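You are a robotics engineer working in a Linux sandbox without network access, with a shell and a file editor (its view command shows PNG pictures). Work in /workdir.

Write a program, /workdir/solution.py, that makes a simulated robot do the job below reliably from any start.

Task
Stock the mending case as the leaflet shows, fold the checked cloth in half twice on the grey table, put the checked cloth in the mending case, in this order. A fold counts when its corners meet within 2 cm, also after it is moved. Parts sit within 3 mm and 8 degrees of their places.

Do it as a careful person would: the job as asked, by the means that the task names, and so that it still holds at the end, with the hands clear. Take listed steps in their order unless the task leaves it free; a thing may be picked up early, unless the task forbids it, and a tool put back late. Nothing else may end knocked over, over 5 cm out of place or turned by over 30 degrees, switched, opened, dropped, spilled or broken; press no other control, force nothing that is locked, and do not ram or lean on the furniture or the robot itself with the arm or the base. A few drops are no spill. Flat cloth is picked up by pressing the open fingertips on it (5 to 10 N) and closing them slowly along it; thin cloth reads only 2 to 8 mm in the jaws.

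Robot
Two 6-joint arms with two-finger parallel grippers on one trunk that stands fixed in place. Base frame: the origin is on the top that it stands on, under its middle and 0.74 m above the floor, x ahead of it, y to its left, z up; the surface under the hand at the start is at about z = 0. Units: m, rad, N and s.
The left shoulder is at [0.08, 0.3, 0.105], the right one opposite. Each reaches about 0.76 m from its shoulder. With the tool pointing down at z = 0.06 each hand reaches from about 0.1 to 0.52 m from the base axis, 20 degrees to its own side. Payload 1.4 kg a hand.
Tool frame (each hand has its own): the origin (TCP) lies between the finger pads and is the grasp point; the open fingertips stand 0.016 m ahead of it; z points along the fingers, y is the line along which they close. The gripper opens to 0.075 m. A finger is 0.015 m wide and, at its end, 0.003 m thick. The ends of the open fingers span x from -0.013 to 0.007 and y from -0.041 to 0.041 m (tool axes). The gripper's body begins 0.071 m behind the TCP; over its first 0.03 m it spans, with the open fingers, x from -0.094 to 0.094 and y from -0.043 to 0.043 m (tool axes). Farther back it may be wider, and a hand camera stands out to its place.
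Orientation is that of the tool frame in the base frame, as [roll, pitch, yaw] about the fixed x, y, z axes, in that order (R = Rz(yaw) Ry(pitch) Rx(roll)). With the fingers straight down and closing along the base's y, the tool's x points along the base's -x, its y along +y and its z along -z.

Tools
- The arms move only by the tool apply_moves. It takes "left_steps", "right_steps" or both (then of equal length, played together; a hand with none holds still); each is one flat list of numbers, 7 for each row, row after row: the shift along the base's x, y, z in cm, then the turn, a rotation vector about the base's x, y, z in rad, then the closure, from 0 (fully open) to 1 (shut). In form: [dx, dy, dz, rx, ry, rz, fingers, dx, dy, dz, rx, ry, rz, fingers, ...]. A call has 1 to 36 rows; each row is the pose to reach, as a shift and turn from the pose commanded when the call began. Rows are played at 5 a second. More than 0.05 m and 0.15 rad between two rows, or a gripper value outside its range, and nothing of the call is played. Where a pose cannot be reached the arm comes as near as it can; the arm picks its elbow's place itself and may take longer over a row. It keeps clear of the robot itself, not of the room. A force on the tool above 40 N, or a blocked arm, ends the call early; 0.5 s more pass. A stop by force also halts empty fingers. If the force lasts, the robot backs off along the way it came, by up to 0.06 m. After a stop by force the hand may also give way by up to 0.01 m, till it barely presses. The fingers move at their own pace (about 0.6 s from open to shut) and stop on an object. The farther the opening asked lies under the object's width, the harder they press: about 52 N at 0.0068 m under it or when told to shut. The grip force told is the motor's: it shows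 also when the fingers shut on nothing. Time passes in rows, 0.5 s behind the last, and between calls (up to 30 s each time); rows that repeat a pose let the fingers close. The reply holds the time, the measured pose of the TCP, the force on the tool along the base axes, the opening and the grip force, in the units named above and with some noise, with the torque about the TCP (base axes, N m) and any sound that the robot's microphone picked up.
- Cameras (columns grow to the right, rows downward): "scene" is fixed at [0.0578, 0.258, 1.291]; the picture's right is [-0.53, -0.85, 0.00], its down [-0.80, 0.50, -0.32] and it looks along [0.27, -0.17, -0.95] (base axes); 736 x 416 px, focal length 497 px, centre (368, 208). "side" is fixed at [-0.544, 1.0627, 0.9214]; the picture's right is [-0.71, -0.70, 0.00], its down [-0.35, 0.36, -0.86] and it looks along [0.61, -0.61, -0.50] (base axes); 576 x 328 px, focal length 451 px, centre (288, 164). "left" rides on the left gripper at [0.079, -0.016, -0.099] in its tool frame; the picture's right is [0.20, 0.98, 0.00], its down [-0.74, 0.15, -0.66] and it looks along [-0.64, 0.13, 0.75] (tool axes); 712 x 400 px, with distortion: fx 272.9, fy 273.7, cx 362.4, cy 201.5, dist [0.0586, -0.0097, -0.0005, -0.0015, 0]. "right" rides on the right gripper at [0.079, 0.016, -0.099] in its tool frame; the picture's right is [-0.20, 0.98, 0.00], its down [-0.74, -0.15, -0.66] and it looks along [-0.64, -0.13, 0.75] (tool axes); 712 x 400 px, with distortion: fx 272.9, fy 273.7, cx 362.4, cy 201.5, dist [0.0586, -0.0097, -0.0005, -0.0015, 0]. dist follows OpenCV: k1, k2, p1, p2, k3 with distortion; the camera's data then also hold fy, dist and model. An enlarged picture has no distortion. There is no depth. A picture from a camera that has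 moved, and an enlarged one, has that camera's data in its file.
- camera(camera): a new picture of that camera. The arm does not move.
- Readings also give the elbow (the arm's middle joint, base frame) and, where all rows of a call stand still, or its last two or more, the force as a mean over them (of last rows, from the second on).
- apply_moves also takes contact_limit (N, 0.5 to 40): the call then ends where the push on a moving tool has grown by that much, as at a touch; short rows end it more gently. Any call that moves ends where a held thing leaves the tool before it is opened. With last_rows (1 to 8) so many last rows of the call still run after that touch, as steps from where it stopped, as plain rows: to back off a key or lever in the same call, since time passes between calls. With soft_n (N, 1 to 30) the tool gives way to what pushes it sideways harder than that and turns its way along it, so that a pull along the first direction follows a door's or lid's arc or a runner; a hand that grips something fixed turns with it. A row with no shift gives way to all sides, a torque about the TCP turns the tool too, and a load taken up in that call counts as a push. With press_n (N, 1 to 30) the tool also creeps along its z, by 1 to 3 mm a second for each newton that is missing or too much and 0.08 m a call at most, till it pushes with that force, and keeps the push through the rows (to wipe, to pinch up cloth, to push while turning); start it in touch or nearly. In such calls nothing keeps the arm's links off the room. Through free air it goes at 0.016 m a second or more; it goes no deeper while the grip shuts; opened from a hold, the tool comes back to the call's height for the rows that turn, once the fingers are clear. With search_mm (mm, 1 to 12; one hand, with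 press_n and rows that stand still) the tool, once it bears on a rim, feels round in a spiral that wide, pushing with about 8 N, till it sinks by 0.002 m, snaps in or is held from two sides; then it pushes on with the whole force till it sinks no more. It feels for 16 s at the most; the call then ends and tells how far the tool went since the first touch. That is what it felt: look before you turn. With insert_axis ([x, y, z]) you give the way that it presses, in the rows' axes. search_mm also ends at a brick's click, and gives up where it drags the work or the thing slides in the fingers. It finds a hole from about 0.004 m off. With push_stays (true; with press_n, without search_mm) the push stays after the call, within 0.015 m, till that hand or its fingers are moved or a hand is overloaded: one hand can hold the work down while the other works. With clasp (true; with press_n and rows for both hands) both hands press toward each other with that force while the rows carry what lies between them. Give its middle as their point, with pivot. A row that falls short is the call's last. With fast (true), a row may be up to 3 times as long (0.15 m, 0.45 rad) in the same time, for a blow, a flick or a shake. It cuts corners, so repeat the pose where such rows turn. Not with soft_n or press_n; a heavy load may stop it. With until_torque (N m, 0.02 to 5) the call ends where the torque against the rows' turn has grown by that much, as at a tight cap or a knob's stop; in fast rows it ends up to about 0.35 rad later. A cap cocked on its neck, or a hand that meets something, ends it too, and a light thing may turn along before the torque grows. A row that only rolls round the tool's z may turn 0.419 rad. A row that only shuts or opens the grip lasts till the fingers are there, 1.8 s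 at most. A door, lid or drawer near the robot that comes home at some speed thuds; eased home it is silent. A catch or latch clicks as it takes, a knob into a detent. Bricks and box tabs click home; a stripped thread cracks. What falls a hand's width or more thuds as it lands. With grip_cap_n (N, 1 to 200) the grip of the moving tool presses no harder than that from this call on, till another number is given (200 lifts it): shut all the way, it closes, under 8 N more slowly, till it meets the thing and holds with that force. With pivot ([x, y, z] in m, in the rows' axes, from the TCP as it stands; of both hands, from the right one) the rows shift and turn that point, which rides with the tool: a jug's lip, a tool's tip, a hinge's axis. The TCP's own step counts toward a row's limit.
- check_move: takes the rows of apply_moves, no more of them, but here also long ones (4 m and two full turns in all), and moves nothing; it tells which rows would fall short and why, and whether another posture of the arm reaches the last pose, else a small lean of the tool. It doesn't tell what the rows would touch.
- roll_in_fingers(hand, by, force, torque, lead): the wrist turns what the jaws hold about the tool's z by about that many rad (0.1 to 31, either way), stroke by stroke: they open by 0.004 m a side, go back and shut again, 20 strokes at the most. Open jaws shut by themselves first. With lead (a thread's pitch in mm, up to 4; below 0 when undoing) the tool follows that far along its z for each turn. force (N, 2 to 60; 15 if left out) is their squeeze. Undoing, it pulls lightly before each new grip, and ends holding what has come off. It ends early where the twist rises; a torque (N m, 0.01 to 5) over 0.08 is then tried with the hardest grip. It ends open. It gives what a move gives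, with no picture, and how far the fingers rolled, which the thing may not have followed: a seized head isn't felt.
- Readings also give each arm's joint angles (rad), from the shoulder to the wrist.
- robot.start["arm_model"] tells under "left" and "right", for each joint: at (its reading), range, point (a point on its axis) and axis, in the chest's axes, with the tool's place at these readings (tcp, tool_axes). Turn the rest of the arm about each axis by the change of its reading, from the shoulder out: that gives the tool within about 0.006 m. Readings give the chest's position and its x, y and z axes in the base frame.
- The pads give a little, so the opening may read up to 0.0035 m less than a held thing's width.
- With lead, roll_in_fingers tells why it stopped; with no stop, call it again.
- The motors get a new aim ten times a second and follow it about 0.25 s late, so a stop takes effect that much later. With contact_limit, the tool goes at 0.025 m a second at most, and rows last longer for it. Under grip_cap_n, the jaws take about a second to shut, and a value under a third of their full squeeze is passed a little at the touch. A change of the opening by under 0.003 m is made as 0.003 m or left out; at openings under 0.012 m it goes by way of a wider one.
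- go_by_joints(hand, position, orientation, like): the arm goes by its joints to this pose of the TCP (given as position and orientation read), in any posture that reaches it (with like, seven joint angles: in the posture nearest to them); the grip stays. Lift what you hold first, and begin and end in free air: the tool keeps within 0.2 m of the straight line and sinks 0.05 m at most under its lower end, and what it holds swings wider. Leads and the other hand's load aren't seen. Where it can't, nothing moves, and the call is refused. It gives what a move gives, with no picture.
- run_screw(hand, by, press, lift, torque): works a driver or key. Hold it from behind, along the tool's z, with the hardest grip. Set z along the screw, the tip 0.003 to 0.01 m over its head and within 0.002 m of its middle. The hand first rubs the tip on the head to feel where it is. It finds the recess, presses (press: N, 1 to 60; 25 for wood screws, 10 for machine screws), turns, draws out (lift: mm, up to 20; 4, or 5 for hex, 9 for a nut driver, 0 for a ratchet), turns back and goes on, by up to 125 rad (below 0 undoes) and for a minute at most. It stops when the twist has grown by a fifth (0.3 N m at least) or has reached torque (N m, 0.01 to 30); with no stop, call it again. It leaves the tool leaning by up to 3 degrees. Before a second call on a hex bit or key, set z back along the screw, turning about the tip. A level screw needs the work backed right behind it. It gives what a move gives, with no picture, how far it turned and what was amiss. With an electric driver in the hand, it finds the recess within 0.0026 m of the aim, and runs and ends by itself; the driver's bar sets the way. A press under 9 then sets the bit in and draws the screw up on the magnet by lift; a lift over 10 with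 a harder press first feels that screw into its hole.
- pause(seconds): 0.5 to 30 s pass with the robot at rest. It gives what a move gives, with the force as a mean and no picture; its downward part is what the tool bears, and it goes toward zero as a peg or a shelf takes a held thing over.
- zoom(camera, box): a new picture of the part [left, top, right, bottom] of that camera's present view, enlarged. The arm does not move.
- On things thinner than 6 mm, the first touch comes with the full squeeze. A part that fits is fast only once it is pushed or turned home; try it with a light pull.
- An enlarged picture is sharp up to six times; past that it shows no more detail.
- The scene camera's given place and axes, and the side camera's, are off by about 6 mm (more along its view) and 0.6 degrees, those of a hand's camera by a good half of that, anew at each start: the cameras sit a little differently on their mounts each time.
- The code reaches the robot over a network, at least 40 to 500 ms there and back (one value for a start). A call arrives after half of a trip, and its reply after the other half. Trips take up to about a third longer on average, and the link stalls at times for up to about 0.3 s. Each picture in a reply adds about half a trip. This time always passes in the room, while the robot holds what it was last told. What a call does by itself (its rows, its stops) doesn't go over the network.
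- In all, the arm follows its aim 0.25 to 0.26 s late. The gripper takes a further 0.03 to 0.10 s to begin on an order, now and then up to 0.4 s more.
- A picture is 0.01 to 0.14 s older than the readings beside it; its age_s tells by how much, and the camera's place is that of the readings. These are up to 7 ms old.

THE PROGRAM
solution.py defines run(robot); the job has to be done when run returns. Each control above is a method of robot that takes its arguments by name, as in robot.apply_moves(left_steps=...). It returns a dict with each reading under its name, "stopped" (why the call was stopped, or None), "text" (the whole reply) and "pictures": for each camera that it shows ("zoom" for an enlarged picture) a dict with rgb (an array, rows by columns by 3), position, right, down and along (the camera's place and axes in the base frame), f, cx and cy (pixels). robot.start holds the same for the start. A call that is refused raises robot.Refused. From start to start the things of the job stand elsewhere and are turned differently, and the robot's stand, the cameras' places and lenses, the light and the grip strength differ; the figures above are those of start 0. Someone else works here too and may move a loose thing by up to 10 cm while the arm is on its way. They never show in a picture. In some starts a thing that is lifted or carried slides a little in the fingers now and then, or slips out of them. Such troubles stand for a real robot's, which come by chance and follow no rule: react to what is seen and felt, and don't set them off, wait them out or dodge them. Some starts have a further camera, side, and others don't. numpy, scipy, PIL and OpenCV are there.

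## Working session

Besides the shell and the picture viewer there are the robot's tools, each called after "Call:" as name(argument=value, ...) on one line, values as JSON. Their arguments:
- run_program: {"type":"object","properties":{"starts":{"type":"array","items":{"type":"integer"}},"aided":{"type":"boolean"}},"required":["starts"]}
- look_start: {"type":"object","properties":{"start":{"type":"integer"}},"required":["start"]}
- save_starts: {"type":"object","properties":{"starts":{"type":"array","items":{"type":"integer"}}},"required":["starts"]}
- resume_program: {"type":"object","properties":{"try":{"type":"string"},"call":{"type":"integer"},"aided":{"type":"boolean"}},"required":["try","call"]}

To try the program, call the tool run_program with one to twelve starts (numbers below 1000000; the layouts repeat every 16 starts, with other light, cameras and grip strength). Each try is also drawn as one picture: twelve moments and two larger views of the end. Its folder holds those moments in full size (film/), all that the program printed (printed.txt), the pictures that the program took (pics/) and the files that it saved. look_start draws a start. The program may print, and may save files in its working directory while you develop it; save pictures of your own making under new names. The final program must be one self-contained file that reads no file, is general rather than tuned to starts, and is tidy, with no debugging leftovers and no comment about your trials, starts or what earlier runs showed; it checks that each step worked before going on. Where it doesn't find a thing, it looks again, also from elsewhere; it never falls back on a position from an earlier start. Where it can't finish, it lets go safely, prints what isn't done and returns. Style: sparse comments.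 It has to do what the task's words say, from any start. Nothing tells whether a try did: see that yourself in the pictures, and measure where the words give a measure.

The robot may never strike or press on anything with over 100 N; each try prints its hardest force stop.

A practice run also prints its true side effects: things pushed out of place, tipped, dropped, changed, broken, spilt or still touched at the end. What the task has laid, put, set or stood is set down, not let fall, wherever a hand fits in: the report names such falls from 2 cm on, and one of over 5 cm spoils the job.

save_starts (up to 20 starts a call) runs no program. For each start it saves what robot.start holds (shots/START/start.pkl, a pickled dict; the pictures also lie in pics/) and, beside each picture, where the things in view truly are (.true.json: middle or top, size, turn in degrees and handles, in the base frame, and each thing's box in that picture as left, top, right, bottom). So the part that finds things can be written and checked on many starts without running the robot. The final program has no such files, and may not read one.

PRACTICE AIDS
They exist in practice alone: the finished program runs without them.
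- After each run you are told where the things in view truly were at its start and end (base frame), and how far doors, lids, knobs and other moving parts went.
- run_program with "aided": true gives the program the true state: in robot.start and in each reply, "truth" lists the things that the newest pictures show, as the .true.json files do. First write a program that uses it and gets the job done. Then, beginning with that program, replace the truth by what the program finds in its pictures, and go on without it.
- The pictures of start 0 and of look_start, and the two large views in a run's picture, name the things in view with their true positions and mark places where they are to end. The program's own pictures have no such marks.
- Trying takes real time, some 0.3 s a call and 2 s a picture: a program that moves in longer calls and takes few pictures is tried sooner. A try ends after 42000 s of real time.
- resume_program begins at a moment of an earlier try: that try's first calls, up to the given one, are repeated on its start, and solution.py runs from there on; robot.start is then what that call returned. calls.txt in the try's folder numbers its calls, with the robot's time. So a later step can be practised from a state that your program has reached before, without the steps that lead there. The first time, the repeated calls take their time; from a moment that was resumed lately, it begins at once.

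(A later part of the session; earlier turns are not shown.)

```bash
cd /workdir && ./ln 2
```

```text
== 070_start45
corner l pinch
corner r pinch 0:3,-1,1 3:-4,9,3
now pressed 462,-33,1 130,-43,1 131,-42,3 455,-25,3 | 430,104,1 442,-7,2
now shut 448,-31,1 149,-42,1 148,-41,2 447,-25,29 | 434,104,1 444,-7,2
GAP 3.4 2.7
corner r make 1:3,2,1 2:2,3,2
held r0:24,-4,7 r3:5,-2,-14 gaps 3.4 2.7
aim [-15.8 -3.7 0. ]
now down 286,-5,15 265,-6,1 263,-6,3 274,3,39 | 277,126,12 282,21,15
now wide 270,-4,24 250,-2,1 247,-3,2 247,6,29 | 269,122,14 271,25,12
now open 249,-7,20 242,-6,1 239,-7,3 229,-0,7 | 260,127,33 262,19,34
now open 249,-7,14 256,-6,1 253,-7,3 243,-1,6 | 275,125,34 278,20,30
now open 263,-10,13 272,-8,1 269,-9,3 258,-3,6 | 279,126,33 284,8,31
sheet [339. 77.] 0.08 [171. 175.] 0.92 | @272,-1 3:-5,7,-7 2:6,2,-10 1:9,3,-12 | max 15 0.026 0.27
STATE fold2
== 071_start9
corner l pinch
corner r pinch 0:2,-0,1 3:-7,9,3
now pressed 462,-52,1 131,-75,1 127,-58,2 453,-45,3 | 425,86,0 443,-29,3
now shut 447,-44,11 153,-73,1 149,-58,2 446,-44,16 | 427,87,-0 446,-29,3
GAP 3.6 3.2
corner r make 1:0,3,1 2:-5,18,2
held r0:12,-1,0 r3:10,-0,-2 gaps 3.6 3.2
aim [-5.1 -11.3 0. ]
now down 289,-27,23 267,-35,1 263,-20,2 287,-26,24 | 285,100,12 291,-8,13
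now wide 272,-23,28 255,-32,1 249,-19,3 266,-25,23 | 275,96,12 281,-5,12
now open 260,-26,25 248,-35,1 242,-23,3 252,-27,16 | 269,99,34 272,-11,32
now open 267,-34,15 262,-34,1 255,-23,2 260,-29,7 | 281,100,31 288,-9,32
now open 269,-36,12 264,-32,1 258,-21,2 262,-27,5 | 285,100,33 290,-26,30
sheet [339. 53.] 0.03 [173. 172.] 0.95 | @270,-35 3:-7,9,-7 2:-11,15,-10 1:-5,4,-11 | max 21 0.024 0.27
STATE fold2
```

```bash
cd /workdir && cat cs lg ln cg2; for s in 0 2 9 29 45; do echo == $s; sed -n '/STATE ready1/,/STATE fold1/p' runs/063_start$s/printed.txt | grep -E "now (shut|aimed|down|open|flat)|sheet|held" | cut -c1-150; done
```

```text
#!/bin/bash
./cg2 $1 ${2:-ready1} . | grep -Ev "^guess|^found|^slide|now pressed|now shut|now aimed|now hang|now trail|splays|TIGHT|^. pinch|^. aim|^tip|^laid|held l[03]|^beside" | awk '/^way/{w++; if(w%7!=5 && w%7!=6) next} /^sheet/{if(p==1) next; p=1} !/^sheet/{p=0} {print}' | sed 's/^sheet .*\] \([01]\.[0-9]*\) |/sheet \1/' | cut -c1-150
#!/bin/bash
# lg RUN [pattern] : level-1 log lines
grep -v "^[0-9]* [0-9]*s     " /workdir/runs/$1/log.txt | tr -s ' ' | sed 's/\[ /[/g' | grep -E "${2:-.}" | cut -c1-${W:-200}
#!/bin/bash
# ln N [regex]: logs of the last N runs
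for r in $(ls -t /workdir/runs | head -$1 | tac); do echo == $r; /workdir/lg $r "${2:-.}" | cut -d' ' -f3- | sed 's/^cloth //'; done
#!/bin/bash
# cg2 RUN from-tag [regex] [starts]: log after a STATE tag
for d in $(ls -d runs/$1_start${4:-*} | sort -t t -k3 -n); do echo "== ${d##*start}"; W=${W:-210} ./lg ${d#runs/} | sed -n "/STATE $2/,\$p" | grep -E "${3:-.}" | grep -Ev "STATE|check|calibrated|table|edge off|max 0 0.002|^[0-9]* [0-9]*s corner . [a-z_]*$" | sed 's/^[0-9]* [0-9]*s //; s/^cloth //; s/corner //; s/aim_at_near_end/aim/; s/ 0\. \]/]/g'; done
== 0
== 2
== 9
== 29
== 45
```

```bash
cd /workdir && for s in 0 2 9 29 45; do echo == $s; ./lg 063_start$s | sed -n '/STATE ready1/,/STATE fold1/p' | grep -E "now (shut|aimed|down|open|flat)|sheet|held" | cut -d' ' -f3- | cut -c1-150; done
```

```text
== 0
now shut 160,352,2 161,19,1 460,16,1 457,343,4 | 458,328,-2 461,29,1
held l3:14,-2,12 r2:14,0,12 gaps 2.6 1.9
now aimed 422,361,1 429,29,2 365,36,67 358,361,63 | 360,346,61 366,50,65
held l0:27,32,43 l3:14,-2,11 r1:18,-37,36 r2:13,1,13 gaps 2.6 1.9
now aimed 422,361,1 429,29,2 391,29,26 388,354,35 | 390,339,32 392,43,26
now down 440,356,1 432,28,2 408,30,10 408,355,10 | 409,340,7 408,45,10
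now open 444,354,1 432,28,2 417,28,4 417,353,6 | 414,339,28 411,43,30
now flat 449,351,1 432,28,1 416,27,2 422,342,3 | 418,340,4 416,43,6
cloth sheet [356. 189.] 1.52 [339. 171.] 0.92 | 03:-27,-10 z1,3 12:-16,0 z1,2 | max 28 0.017 0.51
== 2
now shut 126,183,2 160,-149,1 459,-125,1 424,202,2 | 425,191,-2 459,-108,2
held l3:10,0,12 r2:17,3,15 gaps 2.5 2.8
now aimed 431,248,1 442,-85,1 357,-100,62 360,227,64 | 360,216,61 360,-83,64
held l0:21,45,46 l3:10,0,11 r1:22,-37,46 r2:17,2,16 gaps 2.5 2.8
now aimed 432,248,1 442,-85,1 403,-87,32 388,239,37 | 388,229,34 405,-70,34
now down 439,249,1 440,-84,2 421,-83,7 407,241,10 | 407,230,7 423,-66,8
now open 439,249,1 440,-84,2 429,-82,3 421,242,4 | 413,229,27 428,-66,26
now flat 439,249,1 440,-85,1 424,-82,7 425,243,3 | 417,229,3 432,-65,4
cloth sheet [359. 77.] 0.01 [171. 340.] 0.93 | 03:-12,-7 z1,3 12:-12,2 z2,6 | max 14 0.017 0.52
== 9
now shut 135,214,2 166,-118,1 467,-92,2 433,234,2 | 432,222,-3 466,-78,-0
held l3:11,0,11 r2:14,0,13 gaps 2.0 2.7
now aimed 424,258,2 440,-74,1 362,-79,63 362,248,65 | 362,236,62 362,-65,62
held l0:23,42,42 l3:11,1,11 r1:18,-40,47 r2:15,1,13 gaps 2.0 2.7
now aimed 429,257,2 440,-74,1 399,-77,35 388,249,35 | 388,237,31 400,-62,34
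now down 441,257,1 443,-75,1 418,-77,10 410,247,12 | 408,235,8 418,-62,9
now open 441,257,1 443,-75,1 425,-77,4 425,249,4 | 413,235,28 422,-62,26
now flat 441,257,1 442,-75,1 425,-77,2 431,249,3 | 417,235,2 428,-61,7
cloth sheet [359. 85.] 0.00 [171. 340.] 0.94 | 03:-10,-8 z1,3 12:-17,-2 z1,2 | max 17 0.015 0.52
== 29
now shut 160,260,2 158,-73,1 460,-79,1 456,248,2 | 457,237,-4 460,-64,0
held l3:10,-2,10 r2:16,0,14 gaps 2.0 2.7
now aimed 431,294,1 444,-39,1 364,-51,63 359,274,66 | 361,263,62 364,-35,64
held l0:23,41,44 l3:11,-3,10 r1:21,-39,47 r2:16,-0,15 gaps 2.0 2.7
now aimed 432,294,1 444,-39,1 405,-40,33 388,285,37 | 391,274,32 404,-24,34
now down 438,295,1 444,-39,1 423,-39,6 409,285,13 | 412,274,8 421,-21,7
now open 438,295,1 444,-39,2 432,-39,4 421,287,5 | 414,275,27 425,-23,28
now flat 438,295,1 443,-39,1 429,-38,3 428,287,3 | 419,275,2 431,-21,8
cloth sheet [361. 123.] 0.02 [172. 340.] 0.93 | 03:-9,-8 z1,3 12:-13,1 z1,3 | max 13 0.015 0.51
== 45
now shut 158,247,2 158,-87,1 458,-92,1 455,236,2 | 455,223,-2 457,-76,-1
held l3:12,-1,13 r2:15,-1,12 gaps 2.7 2.1
now aimed 432,283,1 441,-50,2 363,-61,66 358,265,63 | 359,252,62 362,-45,64
held l0:24,45,44 l3:12,-1,12 r1:22,-37,47 r2:15,-1,13 gaps 2.7 2.1
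now aimed 432,283,1 441,-50,2 404,-49,36 386,275,34 | 388,263,32 403,-33,35
now down 438,283,1 441,-50,2 421,-48,10 408,275,10 | 409,263,8 420,-32,9
now open 438,283,1 440,-50,2 434,-49,4 421,277,3 | 413,264,27 423,-33,30
now flat 438,283,1 441,-50,1 439,-50,2 426,277,3 | 418,264,4 427,-33,3
cloth sheet [360. 110.] 0.02 [169. 344.] 0.92 | 03:-10,-6 z1,3 12:0,1 z1,3 | max 11 0.016 0.52
```

```bash
cd /workdir && cat src/5_robot.py; cat x/c10.py; ./lg 063_start0 | tail -8
```

```text
# --------------------------------------------------------------- the robot

PLAY = np.array([.003, .0015, .0015, .005, .005, .005])
STIFFNESS = np.array([80, 80, 80, 10, 10, 10])
QUIVER = np.array([.004, .012, -.011, .011, .005, 0])
BULK = np.array([[-.005, 0, -.012, .045], [-.04, 0, -.065, .065], [-.044, 0, -.13, .04],
                 [.03, 0, -.11, .025], [.088, 0, -.11, .035]])


def picture_frame(picture):
    axes = np.array([picture['right'], picture['down'], picture['along']]).T
    return pose(picture['position'], Rotation.from_matrix(axes).as_matrix())


def screened(points, eye, centres, radii):
    """Which points lie behind any of the balls."""
    along = unit(points - eye) @ (centres - eye).T
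    aside = norm(centres - eye) ** 2 - along ** 2
    return ((aside < radii ** 2) & (along > 0) & (along < norm(points - eye)[:, None])).any(1)


class Camera:
    def __init__(self, rig, name):
        self.rig, self.name = rig, name
        picture = rig.call('camera', camera=name)['pictures'][name]
        self.frame, self.size = picture_frame(picture), np.array(picture['rgb'].shape[1::-1])
        self.focal, self.centre = picture['f'], np.array([picture['cx'], picture['cy']])
        self.cast = tint(grey_of(picture['rgb'])) - TABLE_TINT

    def pixels(self, local):
        return self.centre + self.focal * local[..., :2] / np.maximum(local[..., 2:], .005)

    def take(self, frame, screens, points=None):
        """A view of the points, or of all that the camera sees, and the frame given with it."""
        middle = half = self.size / 2
        if points is not None:
            pixels = np.clip(self.pixels(apply(inverse(frame), points)), 0, self.size)
            half = half * max((np.ptp(pixels, axis=0) / self.size).max(), 1 / 6)
            middle = np.clip((pixels.min(0) + pixels.max(0)) / 2, half, self.size - half)
        box = np.r_[middle - half, middle + half].round().astype(int).tolist()
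        picture = self.rig.call('zoom', camera=self.name, box=box)['pictures']['zoom']
        view = View(picture['rgb'], picture['f'], (picture['cx'], picture['cy']), frame, self.cast, screens)
        return view, picture_frame(picture)


class Arm:
    """One arm. Poses are true ones; only aim, the commanded pose, is in the motors' terms."""

    def __init__(self, rig, side):
        self.rig, self.room, self.side, self.root = rig, rig.room, side, ROOTS[side]
        self.camera = Camera(rig, side)
        self.take_reading()
        self.aim = self.read_pose
        self.mount = self.given_mount = inverse(self.aim) @ self.camera.frame
        self.offsets = np.zeros(6)
        self.opening = OPEN
        self.held = None
        self.mirror = np.array([1, 1 if side == 'right' else -1, 1, 1])

    def read(self, key):
        return np.array(self.rig.reading[f'{self.side}_{key}'], float)

    def take_reading(self):
        self.read_pose = pose(self.read('position'), Rotation.from_euler('xyz', self.read('orientation')).as_matrix())

    def read_joints(self):
        return backward(ROOTS[self.side], self.read_pose)

    def true_joints(self, read_pose):
        joints = backward(ROOTS[self.side], read_pose) + self.offsets
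        return joints + sag(joints)

    @property
    def joints(self):
        return self.true_joints(self.read_pose)

    @property
    def tool(self):
        return forward(self.root, self.joints)

    @property
    def goal(self):
        return forward(self.root, self.true_joints(self.aim))

    @property
    def gap(self):
        return float(self.read('finger_gap'))

    @property
    def other(self):
        return self.rig.left if self is self.rig.right else self.rig.right

    def outward(self, point):
        return unit(flat(point - place(self.root)))

    def reaches(self, tools, margin=.015):
        return in_range(backward(self.root, tools) - self.offsets, margin)

    def aim_for(self, tools):
        joints = backward(self.root, np.array(tools))
        return forward(ROOTS[self.side], joints - sag(joints - sag(joints)) - self.offsets)

    def look(self, points=None):
        fingers = [[[x, side * (self.gap / 2 + y), z] for x, z in FINGER for y in (0, finger_thickness(z))]
                   for side in (1, -1)]
        body = grid([-.098, 0], [-.06, .06], [-.064, -.09])
        screens = [apply(inverse(self.mount), corners) for corners in (*fingers, body)]
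        view, given = self.camera.take(self.tool @ self.mount, screens, points)
        self.read_pose = given @ inverse(self.given_mount)
        view.frame = self.tool @ self.mount
        keep(view, self.camera)  #D
        return view

    def bulk(self, joints):
        """Centres and radii of a few large balls that hold the whole arm."""
        sets = (*LINK_BALLS, BULK)
        centres = [apply(frame, balls[:, :3]) for frame, balls in zip(links(self.root, joints), sets)]
        return np.concatenate(centres, -2), np.vstack(sets)[:, 3]

    def apart(self, joints, other_joints):
        (mine, radii), (theirs, _) = self.bulk(joints), self.other.bulk(other_joints)
        return (norm(mine[..., None, :] - theirs[..., None, :, :]) - radii - radii[:, None]).min((-1, -2))

    def clearance(self, tools, gap=None, held=None, without=None, alone=False):
        """The least room round the arm at each tool pose; -1 where it is out of reach."""
        joints = backward(self.root, np.array(tools))
        reached = in_range(joints - self.offsets)
        room = np.full(len(joints), -1.)
        if not reached.any():
            return room
        frames = links(self.root, joints[reached])
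        hand = np.vstack([finger_balls(max(self.gap, self.opening) if gap is None else gap),
                          HAND_BALLS * self.mirror])
        if held is not None:
            hand = np.vstack([hand, held.balls()])
        sets = (*LINK_BALLS, hand)
        points = np.concatenate([apply(frame, balls[:, :3]) for frame, balls in zip(frames, sets)], 1)
        around = np.minimum(self.room.distance(points, without), points[..., 2] + .004) - np.vstack(sets)[:, 3]
        near = [around.min(1), self_clearance(self.side, joints[reached], hand)]
        if not alone:
            near.append(self.apart(joints[reached], self.other.joints))
        room[reached] = np.min(near, 0)
        return room

    def sweep(self, stops):
        """Closely spaced tool poses on a way through the stops along which the joints turn evenly."""
        way = [stops[:1]]
        for start, end in zip(stops, stops[1:]):
            first, last = backward(self.root, np.array([start, end]))
            count = int((abs(last - first) * [.4, .4, .4, .3, .2, .13]).sum() / .012) + 2
            tools = forward(self.root, np.linspace(first, last, count))
            tools[:, 2, 3] = np.maximum(tools[:, 2, 3], np.linspace(start[2, 3], end[2, 3], count))
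            way.append(tools[1:])
        return np.concatenate(way)

    def raised(self, tool, height):
        """A reachable pose above the tool, leaning out or drawn in where it has to be."""
        outward = self.outward(place(tool))
        choices = np.array([nudged(tool, np.r_[height * Z - pull * outward, lean * np.cross(outward, Z)])
                            for pull in (0, .02, .05, .1) for lean in (0, .15, .3, .5, .8)])
        return next(iter(choices[self.reaches(choices, .03)]), tool)

    def ways(self, start, end):
        yield [start, end]
        for height in (.05, .07, .09, .11, .13, .16, .2):
            yield [start, *(self.raised(tool, max(height - tool[2, 3], 0)) for tool in (start, end)), end]
        ends = backward(self.root, np.array([start, end]))
        for spread in np.linspace(.1, .7, 120):
            first, last = forward(self.root, ends + self.rig.random.normal(0, spread, (2, 6)) * [1, 1, 1, 1, .3, 1])
            yield [start, self.raised(first, .04), self.raised(last, .04), end]

    def travel(self, end, margin=.014):
        """Go to a pose through free air."""
        start = self.tool
        at_ends = np.maximum(self.clearance([start, end], held=self.held), [-.06, -.01]) - .002
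        for stops in self.ways(start, end):
            if (self.clearance(stops[1:], held=self.held) < min(0, *at_ends)).any():
                continue
            way = self.sweep(stops)
            gone = np.r_[0, np.cumsum(norm(np.diff(place(way), axis=0)))]
            needed = np.minimum(margin, np.minimum(at_ends[0] + .15 * gone, at_ends[1] + .15 * (gone[-1] - gone)))
            if (self.clearance(way, held=self.held) >= needed)[gone > .004].all() and self.allows(paced(way)):
                return self.follow(paced(way))
        raise Trouble(f'the {self.side} arm has no free way')

    def allows(self, tools, opening=None):
        """Whether the robot's own check passes these rows."""
        tools = np.array(tools)[np.unique(np.linspace(0, len(tools) - 1, 30).astype(int))]
        steps = self.steps(self.aim_for(tools), np.full(len(tools), self.opening if opening is None else opening))
        text = self.rig.call('check_move', **steps)['text']
        dev('check', text[:200], level=1 if 'fall short' in text else 3)  #D
        return 'fall short' not in text

    def steps(self, aims, openings):
        turns = rotvec(aims @ inverse(self.aim))
        for last, turn in zip(turns, turns[1:]):
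            if norm(turn - last) > PI:
                turn -= 2 * PI * unit(turn)
        rows = np.c_[100 * (place(aims) - place(self.aim)), turns, np.clip(1 - openings / OPEN, 0, 1)]
        return {f'{self.side}_steps': rows.ravel().tolist()}

    def follow(self, tools, openings=None, **options):
        return self.rig.play({self: (tools, openings)}, **options)

    def glide(self, end, step=.015, **options):
        return self.follow(line(self.goal, end, step) + [end], **options)

    def withdraw(self, distance=.055):
        """Draw the hand back along its fingers, or lift it where that is out of reach."""
        end = backed(self.goal, distance)
        self.glide(end if self.reaches(end, 0) else self.raised(self.goal, distance), .01)

    def quiver(self, tools, strengths):
        """Follow the poses with a small shake of all joints, which cancels their friction."""
        shake = np.outer(strengths * (-1) ** np.arange(len(tools)), QUIVER)
        self.follow([*forward(self.root, backward(self.root, np.array(tools)) + shake), tools[-1], tools[-1]])

    def settle(self, end, step=.015):
        way = line(self.goal, end, step)
        self.quiver(way + [end] * 8, np.r_[np.zeros(len(way)), np.linspace(1.9, .5, 8)])

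    def pressing(self, tool, force):
        """The pose to command so that the soft joints press the fingertips down with this force."""
        joints = backward(self.root, tool)
        levers = (tip(forward(self.root, joints + 1e-4 * np.eye(6))) - tip(tool))[:, 2] / 1e-4
        return forward(self.root, joints - force * levers / STIFFNESS)

    def leaning(self, tools):
        """The poses, smoothly leant outward about the fingertips where they are out of reach."""
        leans, rows = np.arange(0, 1.2, .03), np.arange(len(tools))
        axes = np.cross(self.outward(tip(np.array(tools))), Z)
        needed = np.array([leans[self.reaches(swung(tool, np.outer(leans, axis)), .04).argmax()]
                           for tool, axis in zip(tools, axes)])
        needed = (needed - .05 * abs(rows[:, None] - rows)).max(1)
        return [swung(tool, lean * axis) for tool, lean, axis in zip(tools, needed, axes)]

    def set_opening(self, opening, rows=2, **options):
        start = min(self.gap, OPEN) if self.opening < self.gap - .002 else self.opening
        openings = np.r_[np.linspace(start, opening, rows + 1)[1:], opening, opening]
        return self.follow([self.goal] * len(openings), openings, **options)

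    def retake_aim(self):
        """Command the present pose anew: pressing and stops leave the commanded one uncertain."""
        self.aim = self.read_pose
        with suppress(Trouble):
            self.rig.call('go_by_joints', hand=self.side, position=self.read('position').tolist(),
                          orientation=self.read('orientation').tolist(), like=self.read('joint angles').tolist())

    def viewpoints(self, target, distances, count=400, margin=.02):
        """Free tool poses from which the camera has the target in front of the fingers."""
        draw = self.rig.random.uniform
        yaw = heading(self.outward(target)) + draw(-1.9, 1.9, count) * draw(.2, 1, count)
        tilts = rot(draw(-.4, .4, (count, 3)) * [1, 1, 0])
        matrices = tilts @ hand_down(yaw, draw(-.35, .35, count))
        sight = place(self.mount) + np.outer(draw(*distances, count), self.mount[:3, :3] @ unit(Z - .33 * Y))
        tools = pose(target - (matrices @ sight[..., None])[..., 0], matrices)
        return tools[self.clearance(tools, held=self.held) > margin]

    def sees(self, tools, points):
        """Which points the camera has in view, beside the fingers, at each tool pose."""
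        shares = self.camera.pixels(apply(inverse(tools @ self.mount), points)) / self.camera.size
        across, down = abs(shares[..., 0] - .5), shares[..., 1]
        return (across < .45) & (down > .06) & (down < .38 + across)

    def effort(self, tools):
        return abs(backward(self.root, tools) - self.joints) @ [1, 1, .7, .5, .5, .3]

    def go_to_any(self, tools):
        for tool in tools[:8]:
            with suppress(Trouble):
                return self.travel(tool)
        raise Trouble(f'the {self.side} arm cannot get there')

    def stand_aside(self, points):
        """Leave the scene camera's sight of the points, and the room above them."""
        joints = np.array([[swing, *posture, 0, 0] for swing in span(1.8, .15) for posture in
                           ((-.5, .15, -.6), (-.9, .35, -.45), (-.3, -.3, -.7), (.1, .1, -.9))])
        tools = np.concatenate([[self.tool], forward(self.root, joints)])
        tools = tools[self.clearance(tools, held=self.held) > .03]
        eyes = place(self.rig.scene.frame), points.mean(0) + 9 * Z
        hidden = [sum(screened(points, eye, centres, radii + spare).mean() for eye, spare in zip(eyes, (.015, .08)))
                  for centres, radii in map(self.bulk, backward(self.root, tools))]
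        tools = tools[np.argsort(np.array(hidden) + .002 * self.effort(tools))]
        if len(tools) and self.effort(tools[0]) > .01:
            self.go_to_any(tools)

    def calibrate(self, sightings):
        """Fit joint offsets, camera mount and root to pairs of joint readings and camera frames."""
        readings, cameras = map(np.array, zip(*sightings))
        doubt = np.r_[[.04] * 6, [.004] * 3, [.006] * 3, .02, .02, .005, .012, .012, 1e-4]

        def model(unknown):
            return unknown[:6], nudged(self.given_mount, unknown[6:12]), nudged(ROOTS[self.side], unknown[12:])

        def misses(shares):
            offsets, mount, root = model(shares * doubt)
            miss = backward(root, cameras @ inverse(mount)) - readings - offsets - sag(readings + offsets)
            miss = np.nan_to_num(miss / PLAY, nan=50)
            return np.r_[(miss / (1 + (norm(miss)[:, None] / 6) ** 2) ** .4).ravel(), shares]
        fit = least_squares(misses, np.zeros(18))
        self.offsets, self.mount, self.root = model(fit.x * doubt)
        dev('calibrated', self.side, fit.x * doubt * 1000, 'rms', np.sqrt((fit.fun[:-18].reshape(-1, 6) ** 2).mean(0)) * PLAY * 1000, level=1 if len(sightings) > 8 else 2)  #D


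def paced(way, step=.035, turn=.12):
    """Rows along closely spaced poses, slow at both ends."""
    strides = np.maximum(norm(np.diff(place(way), axis=0)) / step, norm(rotvec(way[1:] @ inverse(way[:-1]))) / turn)
    gone = np.r_[0, np.cumsum(strides + 1e-9)]
    count = int(gone[-1]) + 4
    speeds = np.minimum(np.minimum(np.arange(count) + 1, count - np.arange(count)), 4)
    marks = np.interp(np.cumsum(speeds) / speeds.sum() * gone[-1], gone, np.arange(len(way)))
    places = np.array([np.interp(marks, np.arange(len(way)), axis) for axis in place(way).T]).T
    turns = Slerp(np.arange(len(way)), Rotation.from_matrix(way[:, :3, :3]))(marks)
    return [*pose(places, turns.as_matrix()), way[-1]]


class Rig:
    """The robot with its arms and cameras."""

    def __init__(self, robot):
        self.robot, self.reading, self.room = robot, robot.start, Room()
        self.random = np.random.default_rng(0)
        self.scene = Camera(self, 'scene')
        self.left, self.right = self.arms = Arm(self, 'left'), Arm(self, 'right')

    def call(self, control, **arguments):
        try:
            reply = getattr(self.robot, control)(**arguments)
        except self.robot.Refused as refusal:
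            dev('REFUSED', control, str(refusal))  #D
            raise Trouble(f'the robot refused {control}: {refusal}') from None
        if 'right_position' in reply:
            self.reading = reply
            for arm in self.arms:
                arm.take_reading()
        note_call(self, control, arguments, reply)  #D
        return reply

    def play(self, plans, **options):
        """Play poses and openings, given for each arm that moves. Returns whether a touch ended them."""
        rows = {}
        for arm, (tools, openings) in plans.items():
            if np.isnan(backward(arm.root, np.array(tools))).any():
                raise Trouble(f'the {arm.side} arm is too short')
            dev_room(arm, tools)  #D
            rows[arm] = arm.aim_for(tools), np.broadcast_to(arm.opening if openings is None else openings, len(tools))
        count = len(tools)
        for some in np.array_split(np.arange(count), -(-count // 24)):
            steps = {}
            for arm, (aims, openings) in rows.items():
                steps.update(arm.steps(aims[some], openings[some]))
            reply = self.call('apply_moves', **steps, **options)
            short = 'out of reach' in reply['text']
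            for arm, (aims, openings) in rows.items():
                arm.aim, arm.opening = aims[some[-1]], openings[some[-1]]
                if reply['stopped'] or short and norm(place(arm.aim) - place(arm.read_pose)) > .015:
                    arm.aim = arm.read_pose
                    if 'contact_limit' not in options:
                        raise Stopped(reply['stopped'] or f'the {arm.side} arm fell short')
            if reply['stopped']:
                return True
        return False

    def carry(self, ways, step=.012, opening=None):
        """Move the hands in step through their lists of poses."""
        rows = {arm: [arm.goal] for arm in ways}
        for stops in zip(*ways.values()):
            count = max(len(line(rows[arm][-1], stop, step, .07)) for arm, stop in zip(ways, stops))
            for arm, stop in zip(ways, stops):
                rows[arm] += line(rows[arm][-1], stop, 1, PI, count)
        self.play({arm: (arm.leaning(tools[1:] + tools[-1:]), opening) for arm, tools in rows.items()})

    def look(self, points=None):
        """A view from the scene camera with the arms masked out."""
        screens = [ring(centre, radius, 10)[0] for arm in self.arms for centres, radii in [arm.bulk(arm.joints)]
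                   for centre, radius in zip(apply(inverse(self.scene.frame), centres), radii)]
        view, _ = self.scene.take(self.scene.frame, screens, points)
        keep(view, self.scene)  #D
        return view


def varied(arm, tools, seen):
    """The tool poses, first those whose posture differs most from the postures seen."""
    joints = backward(arm.root, tools)
    novelty = np.min([norm((joints - old) * [1.5, 1.5, 1, 1, 1.5, .45]) for old in seen], 0)
    return tools[np.argsort(.12 * arm.effort(tools) - novelty)]


def calibrate_on_case(arm, centre):
    """Calibrate an arm on views of the case, taken from all over the area round centre."""
    case, draw = arm.room.case, arm.rig.random.uniform
    board = apply(case, grid([0, .06], [-.1, 0, .1], [BOARD]))
    sightings, postures = [], []
    arm.set_opening(.015)
    for _ in range(22):
        places = centre + draw([-.15, -.18, .125 if len(sightings) < 3 else .105], [.15, .18, .19], (2500, 3))
        yaws = heading(board.mean(0) + .1 * arm.outward(centre) - places) + draw(-2, 2, 2500)
        tools = pose(places, rot(draw(-.4, .4, (2500, 3)) * [1, 1, 0]) @ hand_down(yaws, draw(-.3, .7, 2500)))
        tools = tools[arm.sees(tools, board).all(1)]
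        tools = tools[arm.clearance(tools) > .035]
        arm.go_to_any(varied(arm, tools, postures) if postures else tools[np.argsort(arm.effort(tools))])
        postures.append(arm.joints)
        view = arm.look(apply(case, rectangle(-.05, .3, .14, 0)) if len(sightings) > 2 else None)
        camera = fit_case(view, spot_case(view, case) if len(sightings) < 5 else case, .008)
        if camera is not None:
            sightings.append((arm.read_joints(), case @ camera))
            arm.calibrate(sightings)
        if len(sightings) == 11:
            break
    if len(sightings) < 5:
        raise Trouble(f'the {arm.side} hand does not see the case well enough')


def learn_room(rig):
    """Find table, leaflet and case, and calibrate the scene camera and both arms on the case."""
    room = rig.room

    def find_furniture(view):
        (room.table, _), (leaflet, merit) = find_table(view), find_leaflet(view)
        room.leaflet = leaflet if merit > .35 else None
        dev('table', place(room.table), 'leaflet', place(leaflet), merit)  #D

    find_furniture(rig.look())
    for sideways in (-.25, 0, -.45, .25):
        area = grid(np.linspace(.18, .55, 8), sideways + span(.24, .04), [0])
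        for arm in rig.arms:
            arm.stand_aside(area)
        overview = rig.look()
        room.case = find_case(overview)
        if room.case is not None:
            break
    else:
        raise Trouble('the mending case was not found')
    from_scene = fit_case(rig.look(apply(room.case, rectangle(-.05, .32, .14, 0))), room.case, .006)
    if from_scene is not None:
        seen = rig.scene.frame @ inverse(from_scene)
        room.case = pose(place(room.case), rot(heading(seen[:3, 0]) * Z))
        overview.frame = rig.scene.frame = room.case @ from_scene
    find_furniture(overview)
    calibrate_on_case(rig.left, apply(room.case, [.06, .34, 0]))
    rig.left.stand_aside(grid(np.linspace(.1, .55, 8), np.linspace(-.4, .35, 12), [0]))
    calibrate_on_case(rig.right, apply(room.case, [.07, -.05, 0]))

def run(robot):
  try:
    n,rig=ready(robot); T.update(now=1,room=1); virtual_parts(rig); f=Folder(rig)
    f.survey(); f.fold(FirstFold); save_state(f,rig,'fold1'); f.fold(SecondFold); save_state(f,rig,'fold2')
    f.arrange(flat(apply(f.tray,.26*X)),X,-Y,.025); save_state(f,rig,'slid'); f.stow(); f.survey()
  except Exception as e: dev('CRASH',repr(e),[(x.name,x.lineno) for x in traceback.extract_tb(e.__traceback__)])
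110 237s cloth sheet [280. 137.] 0.26 [341. 172.] 0.92 | 03:-20,20 z1,3 12:-6,15 z1,2 | max 28 0.016 0.52
115 247s check right hand would fall short: row 14, 15, 16, 17, 18, 19 (row 14: the arm would meet the other arm; short by 0.012 m and 0.035 rad; another posture of the arm reaches the last pose)
116 247s check right hand would fall short: row 15, 16, 17, 18, 19 (row 15: the arm would meet the other arm; short by 0.032 m and 0.105 rad; another posture of the arm reaches the last pose)
117 247s check right hand would fall short: row 13, 14, 15, 16, 17, 18, 19 (row 13: the arm would meet the other arm; short by 0.023 m and 0.07 rad; another posture of the arm reaches the last pose)
118 247s check right hand would fall short: row 17, 18, 19, 20, 21, 22 (row 17: the arm would meet the other arm; short by 0.008 m and 0.017 rad; another posture of the arm reaches the last pose)
123 262s move l 6 [398.1 137. 44.3] F [1.1, 0.1, -1.0] gap 0.0 38.2 right hand out of reach, approached as far as the arm can: row 4 (row 4: the arm would meet the other arm; short by 0.005 m and 0.0 
123 262s move r 6 [163. 132.6 47.5] F [-1.1, -5.2, -1.0] gap 0.0 39.4 right hand out of reach, approached as far as the arm can: row 4 (row 4: the arm would meet the other arm; short by 0.005 m and 0.
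123 262s CRASH Stopped('the left arm fell short') [('run', 2130), ('fold', 1993), ('arrange', 1985), ('slide', 1973), ('carry', 1192), ('play', 1180)]
```

```bash
cd /workdir && grep -n "allows(" src/*.py | cut -c1-160 && cat > /tmp/e.py <<'EOF'
from ed import *
sub('5_robot.py','''    def allows(self, tools, opening=None):
        """Whether the robot's own check passes these rows."""
        tools = np.array(tools)[np.unique(np.linspace(0, len(tools) - 1, 30).astype(int))]
        steps = self.steps(self.aim_for(tools), np.full(len(tools), self.opening if opening is None else opening))
        text = self.rig.call('check_move', **steps)['text']
        dev('check', text[:200], level=1 if 'fall short' in text else 3)  #D
        return 'fall short' not in text

''','')
sub('5_robot.py','self.allows(paced(way))','self.rig.allows({self: paced(way)})')
sub('5_robot.py','''    def play(self, plans, **options):''','''    def allows(self, ways):
        """Whether the robot's own check passes the hands' lists of poses."""
        steps = {}
        for arm, tools in ways.items():
            tools = np.array(tools)[np.unique(np.linspace(0, len(tools) - 1, 30).astype(int))]
            steps.update(arm.steps(arm.aim_for(tools), np.full(len(tools), arm.opening)))
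        text = self.call('check_move', **steps)['text']
        dev('check', text[:200], level=2 if 'fall short' in text else 3)  #D
        return 'fall short' not in text

    def play(self, plans, **options):''')
sub('7_cloth.py','''                    arm.travel(arm.raised(way[0], .05))
                break
''','''                    arm.travel(arm.raised(way[0], .05))
                if rig.allows({arm: [*way, arm.raised(way[-1], .06)] for arm, way in ways.items()}):
                    break
''')
sub('7_cloth.py','apart(ways) > .01:','apart(ways) > .02:')
sub('7_cloth.py','''            return min(self.rig.left.apart(*joints).min(), .03) if ways[1:] else .03''','''            return min(self.rig.left.apart(*joints).min(), .04) if ways[1:] else .04''')
sub('7_cloth.py','''        self.go(*[(short + .016, .03)] * 2)
        self.aim_at_other_end(1)
        self.go((short + .004, .012))
''','''        self.go((short + .022, .06), *[(short + .01, .032)] * 2)
        self.aim_at_other_end(1)
        self.go((short + .007, .03), (short + .001, .012))
''')
sub('7_cloth.py','short=.022','short=.017')
sub('7_cloth.py','stretch=0.,','stretch=.004,')
sub('7_cloth.py','land=(-.016, -.016)','land=(-.014, -.014)')
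EOF
PYTHONPATH=. python3 /tmp/e.py && python3 bx.py x/c10.py && timeout 500 python3 -u mock.py 0 2>&1 | tail -5
```

```text
src/5_robot.py:184:            if (self.clearance(way, held=self.held) >= needed)[gone > .004].all() and self.allows(paced(way)):
src/5_robot.py:188:    def allows(self, tools, opening=None):
2141 lines
129 286s  TIGHT r ['<module>', 'run', 'stow', 'follow'] 7 [ 0.42 -0.01  0.03] own 176 range 0.27
130 288s  TIGHT r ['<module>', 'run', 'stow', 'squeeze'] 3 [ 0.53 -0.02  0.03] own 172 range 0.27
139 301s  TIGHT r ['<module>', 'run', 'stow', 'carry'] 11 [ 0.44 -0.2   0.02] own 135 range 0.39
141 303s  TIGHT r ['<module>', 'run', 'stow', 'carry'] 9 [ 0.44 -0.16  0.02] own 139 range 0.43
143 305s  TIGHT r ['<module>', 'run', 'stow', 'carry'] 9 [ 0.44 -0.15  0.02] own 147 range 0.45
```

```bash
cd /workdir && sed -i 's/\.26\*X/.275*X/' x/c10.py && python3 bx.py x/c10.py
```

```text
2141 lines
```

Call:
run_program(starts=[0,2,9,29,45,61], aided=true)

```text
start 0: the program ran to its end; ended at 491 s after 243 calls; force stops 0; side effects: none; picture: runs/072_start0/film.png
truly, at the start (base frame, m): cotton spool middle [0.608, -0.289, 0.017], turned -85.0 degrees; cotton spool middle [0.57, -0.341, 0.017], turned -99.0 degrees; cotton spool middle [0.171, -0.197, 0.017], turned 55.0 degrees; cotton spool middle [0.337, -0.315, 0.017], turned 88.0 degrees; cotton spool middle [0.617, -0.213, 0.017], turned -111.0 degrees; pin pot middle [0.293, -0.381, 0.013], turned 149.0 degrees; thimble middle [0.333, -0.47, 0.011], turned -112.0 degrees; needle tube middle [0.398, -0.299, 0.031], turned 33.0 degrees; tape measure middle [0.475, -0.467, 0.008], turned -158.0 degrees; checked cloth middle [0.386, 0.232, 0.001], its own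 corners [[0.227, 0.417, 0.002], [0.205, 0.084, 0.001], [0.536, 0.055, 0.001], [0.559, 0.388, 0.001]], 100% lying open; grey table top [0.348, 0.08, 0.0], turned -90.0 degrees; mending case top [0.441, -0.142, 0.005], turned -90.0 degrees; mending case middle [0.398, -0.142, 0.017], turned -90.0 degrees; mending kit leaflet middle [0.647, 0.203, 0.143], turned -90.0 degrees
truly, at the end (base frame, m): cotton spool middle [0.608, -0.289, 0.017], turned -85.0 degrees; cotton spool middle [0.57, -0.341, 0.017], turned -99.0 degrees; cotton spool middle [0.171, -0.197, 0.017], turned 55.0 degrees; cotton spool middle [0.337, -0.315, 0.017], turned 88.0 degrees; cotton spool middle [0.617, -0.213, 0.017], turned -111.0 degrees; pin pot middle [0.293, -0.381, 0.013], turned 149.0 degrees; thimble middle [0.333, -0.47, 0.011], turned -112.0 degrees; needle tube middle [0.398, -0.299, 0.031], turned 33.0 degrees; tape measure middle [0.475, -0.467, 0.008], turned -158.0 degrees; checked cloth middle [0.426, -0.115, 0.01], its own corners [[0.331, -0.067, 0.026], [0.349, -0.047, 0.006], [0.336, -0.05, 0.006], [0.347, -0.04, 0.025]], 27% lying open; grey table top [0.348, 0.08, 0.0], turned -90.0 degrees; mending case top [0.441, -0.142, 0.005], turned -90.0 degrees; mending kit leaflet middle [0.647, 0.203, 0.143], turned -90.0 degrees

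start 2: the program ran to its end; ended at 175 s after 106 calls; force stops 0; side effects: none; picture: runs/072_start2/film.png
truly, at the start (base frame, m): cotton spool middle [0.306, -0.59, 0.017], turned 42.0 degrees; cotton spool middle [0.118, -0.582, 0.017], turned -128.0 degrees; cotton spool middle [0.396, -0.587, 0.017], turned -150.0 degrees; cotton spool middle [-0.015, -0.398, 0.017], turned 23.0 degrees; cotton spool middle [0.114, -0.524, 0.017], turned 66.0 degrees; pin pot middle [0.403, -0.642, 0.013], turned 72.0 degrees; thimble middle [0.24, -0.616, 0.011], turned 137.0 degrees; needle tube middle [0.537, -0.478, 0.031], turned -17.0 degrees; tape measure middle [0.127, -0.659, 0.008], turned 171.0 degrees; checked cloth middle [0.277, -0.04, 0.001], its own corners [[0.059, 0.07, 0.002], [0.166, -0.246, 0.001], [0.483, -0.146, 0.001], [0.377, 0.17, 0.001]], 100% lying open; grey table top [0.298, -0.17, 0.0], turned -90.0 degrees; mending case top [0.391, -0.392, 0.005], turned -90.0 degrees; mending case middle [0.348, -0.392, 0.017], turned -90.0 degrees; mending kit leaflet middle [0.613, -0.023, 0.143], turned -88.0 degrees
truly, at the end (base frame, m): cotton spool middle [0.306, -0.59, 0.017], turned 42.0 degrees; cotton spool middle [0.118, -0.582, 0.017], turned -128.0 degrees; cotton spool middle [0.396, -0.587, 0.017], turned -150.0 degrees; cotton spool middle [-0.015, -0.398, 0.017], turned 23.0 degrees; cotton spool middle [0.114, -0.524, 0.017], turned 66.0 degrees; pin pot middle [0.403, -0.642, 0.013], turned 72.0 degrees; thimble middle [0.24, -0.616, 0.011], turned 137.0 degrees; needle tube middle [0.537, -0.478, 0.031], turned -17.0 degrees; tape measure middle [0.127, -0.659, 0.008], turned 171.0 degrees; checked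 cloth middle [0.282, -0.023, 0.002], its own corners [[0.458, -0.086, 0.001], [0.125, -0.104, 0.001], [0.129, -0.12, 0.001], [0.452, -0.088, 0.002]], 54% lying open; grey table top [0.298, -0.17, 0.0], turned -90.0 degrees; mending case top [0.391, -0.392, 0.005], turned -90.0 degrees; mending kit leaflet middle [0.613, -0.023, 0.143], turned -88.0 degrees; mending case middle [0.348, -0.392, 0.017], turned -90.0 degrees

start 9: the program ran to its end; ended at 201 s after 106 calls; force stops 0; side effects: none; picture: runs/072_start9/film.png
truly, at the start (base frame, m): cotton spool middle [0.367, -0.557, 0.017], turned -92.0 degrees; cotton spool middle [0.422, -0.606, 0.017], turned 103.0 degrees; cotton spool middle [0.454, -0.67, 0.017], turned 170.0 degrees; cotton spool middle [0.14, -0.508, 0.017], turned 2.0 degrees; cotton spool middle [0.188, -0.489, 0.017], turned 12.0 degrees; pin pot middle [0.661, -0.443, 0.013], turned 84.0 degrees; thimble middle [0.395, -0.515, 0.011], turned 91.0 degrees; needle tube middle [0.45, -0.559, 0.031], turned -173.0 degrees; tape measure middle [0.298, -0.525, 0.008], turned -175.0 degrees; checked cloth middle [0.336, 0.042, 0.001], its own corners [[0.105, 0.118, 0.002], [0.256, -0.179, 0.001], [0.555, -0.034, 0.001], [0.404, 0.264, 0.001]], 100% lying open; grey table top [0.348, -0.12, 0.0], turned -90.0 degrees; mending case top [0.441, -0.342, 0.005], turned -90.0 degrees; mending kit leaflet middle [0.66, 0.069, 0.143], turned -92.0 degrees; mending case middle [0.398, -0.342, 0.017], turned -90.0 degrees
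truly, at the end (base frame, m): cotton spool middle [0.367, -0.557, 0.017], turned -92.0 degrees; cotton spool middle [0.422, -0.606, 0.017], turned 103.0 degrees; cotton spool middle [0.454, -0.67, 0.017], turned 170.0 degrees; cotton spool middle [0.14, -0.508, 0.017], turned 2.0 degrees; cotton spool middle [0.188, -0.489, 0.017], turned 12.0 degrees; pin pot middle [0.661, -0.443, 0.013], turned 84.0 degrees; thimble middle [0.395, -0.515, 0.011], turned 91.0 degrees; needle tube middle [0.45, -0.559, 0.031], turned -173.0 degrees; tape measure middle [0.298, -0.525, 0.008], turned -175.0 degrees; checked cloth middle [0.293, 0.019, 0.002], its own corners [[0.468, -0.043, 0.001], [0.135, -0.06, 0.001], [0.142, -0.078, 0.001], [0.465, -0.047, 0.001]], 54% lying open; grey table top [0.348, -0.12, 0.0], turned -90.0 degrees; mending case top [0.441, -0.342, 0.005], turned -90.0 degrees; mending kit leaflet middle [0.66, 0.069, 0.143], turned -92.0 degrees; mending case middle [0.398, -0.342, 0.017], turned -90.0 degrees

start 29: the program ran to its end; ended at 320 s after 193 calls; force stops 0; side effects: none; picture: runs/072_start29/film.png
truly, at the start (base frame, m): cotton spool middle [0.056, -0.473, 0.017], turned -27.0 degrees; cotton spool middle [0.288, -0.62, 0.017], turned 107.0 degrees; cotton spool middle [0.468, -0.498, 0.017], turned 150.0 degrees; cotton spool middle [0.14, -0.47, 0.017], turned 128.0 degrees; cotton spool middle [0.198, -0.545, 0.017], turned -156.0 degrees; pin pot middle [0.396, -0.567, 0.013], turned 113.0 degrees; thimble middle [0.585, -0.343, 0.011], turned 150.0 degrees; needle tube middle [0.487, -0.581, 0.031], turned -117.0 degrees; tape measure middle [0.256, -0.475, 0.008], turned 70.0 degrees;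 checked cloth middle [0.334, 0.066, 0.001], its own corners [[0.168, 0.244, 0.002], [0.159, -0.089, 0.001], [0.491, -0.105, 0.001], [0.5, 0.229, 0.001]], 100% lying open; grey table top [0.298, -0.07, 0.0], turned -90.0 degrees; mending case top [0.391, -0.292, 0.005], turned -90.0 degrees; mending kit leaflet middle [0.613, 0.055, 0.143], turned -87.0 degrees
truly, at the end (base frame, m): cotton spool middle [0.056, -0.473, 0.017], turned -27.0 degrees; cotton spool middle [0.288, -0.62, 0.017], turned 107.0 degrees; cotton spool middle [0.468, -0.498, 0.017], turned 150.0 degrees; cotton spool middle [0.14, -0.47, 0.017], turned 128.0 degrees; cotton spool middle [0.198, -0.545, 0.017], turned -156.0 degrees; pin pot middle [0.396, -0.567, 0.013], turned 113.0 degrees; thimble middle [0.585, -0.343, 0.011], turned 150.0 degrees; needle tube middle [0.487, -0.581, 0.031], turned -117.0 degrees; tape measure middle [0.256, -0.475, 0.008], turned 70.0 degrees; checked cloth middle [0.388, -0.254, 0.011], its own corners [[0.316, -0.182, 0.031], [0.317, -0.187, 0.006], [0.295, -0.19, 0.006], [0.307, -0.182, 0.022]], 26% lying open; grey table top [0.298, -0.07, 0.0], turned -90.0 degrees; mending case top [0.391, -0.292, 0.005], turned -90.0 degrees

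start 45: the program ran to its end; ended at 342 s after 209 calls; force stops 0; side effects: none; picture: runs/072_start45/film.png
truly, at the start (base frame, m): cotton spool middle [0.056, -0.473, 0.017], turned -27.0 degrees; cotton spool middle [0.288, -0.62, 0.017], turned 107.0 degrees; cotton spool middle [0.468, -0.498, 0.017], turned 150.0 degrees; cotton spool middle [0.14, -0.47, 0.017], turned 128.0 degrees; cotton spool middle [0.198, -0.545, 0.017], turned -156.0 degrees; pin pot middle [0.396, -0.567, 0.013], turned 113.0 degrees; thimble middle [0.585, -0.343, 0.011], turned 150.0 degrees; needle tube middle [0.487, -0.581, 0.031], turned -117.0 degrees; tape measure middle [0.256, -0.475, 0.008], turned 70.0 degrees; checked cloth middle [0.334, 0.066, 0.001], its own corners [[0.168, 0.244, 0.002], [0.159, -0.089, 0.001], [0.491, -0.105, 0.001], [0.5, 0.229, 0.001]], 100% lying open; grey table top [0.298, -0.07, 0.0], turned -90.0 degrees; mending case top [0.391, -0.292, 0.005], turned -90.0 degrees; mending kit leaflet middle [0.613, 0.055, 0.143], turned -87.0 degrees
truly, at the end (base frame, m): cotton spool middle [0.056, -0.473, 0.017], turned -27.0 degrees; cotton spool middle [0.288, -0.62, 0.017], turned 107.0 degrees; cotton spool middle [0.468, -0.498, 0.017], turned 150.0 degrees; cotton spool middle [0.14, -0.47, 0.017], turned 128.0 degrees; cotton spool middle [0.198, -0.545, 0.017], turned -156.0 degrees; pin pot middle [0.396, -0.567, 0.013], turned 113.0 degrees; thimble middle [0.585, -0.343, 0.011], turned 150.0 degrees; needle tube middle [0.487, -0.581, 0.031], turned -117.0 degrees; tape measure middle [0.256, -0.475, 0.008], turned 70.0 degrees; checked cloth middle [0.388, -0.263, 0.01], its own corners [[0.302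, -0.192, 0.019], [0.322, -0.188, 0.006], [0.302, -0.19, 0.006], [0.3, -0.184, 0.011]], 28% lying open; grey table top [0.298, -0.07, 0.0], turned -90.0 degrees; mending case top [0.391, -0.292, 0.005], turned -90.0 degrees

start 61: the program ran to its end; ended at 347 s after 208 calls; force stops 0; side effects: none; picture: runs/072_start61/film.png
truly, at the start (base frame, m): cotton spool middle [0.056, -0.473, 0.017], turned -27.0 degrees; cotton spool middle [0.288, -0.62, 0.017], turned 107.0 degrees; cotton spool middle [0.468, -0.498, 0.017], turned 150.0 degrees; cotton spool middle [0.14, -0.47, 0.017], turned 128.0 degrees; cotton spool middle [0.198, -0.545, 0.017], turned -156.0 degrees; pin pot middle [0.396, -0.567, 0.013], turned 113.0 degrees; thimble middle [0.585, -0.343, 0.011], turned 150.0 degrees; needle tube middle [0.487, -0.581, 0.031], turned -117.0 degrees; tape measure middle [0.256, -0.475, 0.008], turned 70.0 degrees; checked cloth middle [0.334, 0.066, 0.001], its own corners [[0.168, 0.244, 0.002], [0.159, -0.089, 0.001], [0.491, -0.105, 0.001], [0.5, 0.229, 0.001]], 100% lying open; grey table top [0.298, -0.07, 0.0], turned -90.0 degrees; mending case top [0.391, -0.292, 0.005], turned -90.0 degrees; mending kit leaflet middle [0.613, 0.055, 0.143], turned -87.0 degrees
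truly, at the end (base frame, m): cotton spool middle [0.056, -0.473, 0.017], turned -27.0 degrees; cotton spool middle [0.288, -0.62, 0.017], turned 107.0 degrees; cotton spool middle [0.468, -0.498, 0.017], turned 150.0 degrees; cotton spool middle [0.14, -0.47, 0.017], turned 128.0 degrees; cotton spool middle [0.198, -0.545, 0.017], turned -156.0 degrees; pin pot middle [0.396, -0.567, 0.013], turned 113.0 degrees; thimble middle [0.585, -0.343, 0.011], turned 150.0 degrees; needle tube middle [0.487, -0.581, 0.031], turned -117.0 degrees; tape measure middle [0.256, -0.475, 0.008], turned 70.0 degrees; checked cloth middle [0.386, -0.259, 0.01], its own corners [[0.288, -0.199, 0.016], [0.323, -0.182, 0.006], [0.305, -0.183, 0.006], [0.299, -0.182, 0.02]], 27% lying open; grey table top [0.298, -0.07, 0.0], turned -90.0 degrees; mending case top [0.391, -0.292, 0.005], turned -90.0 degrees
```

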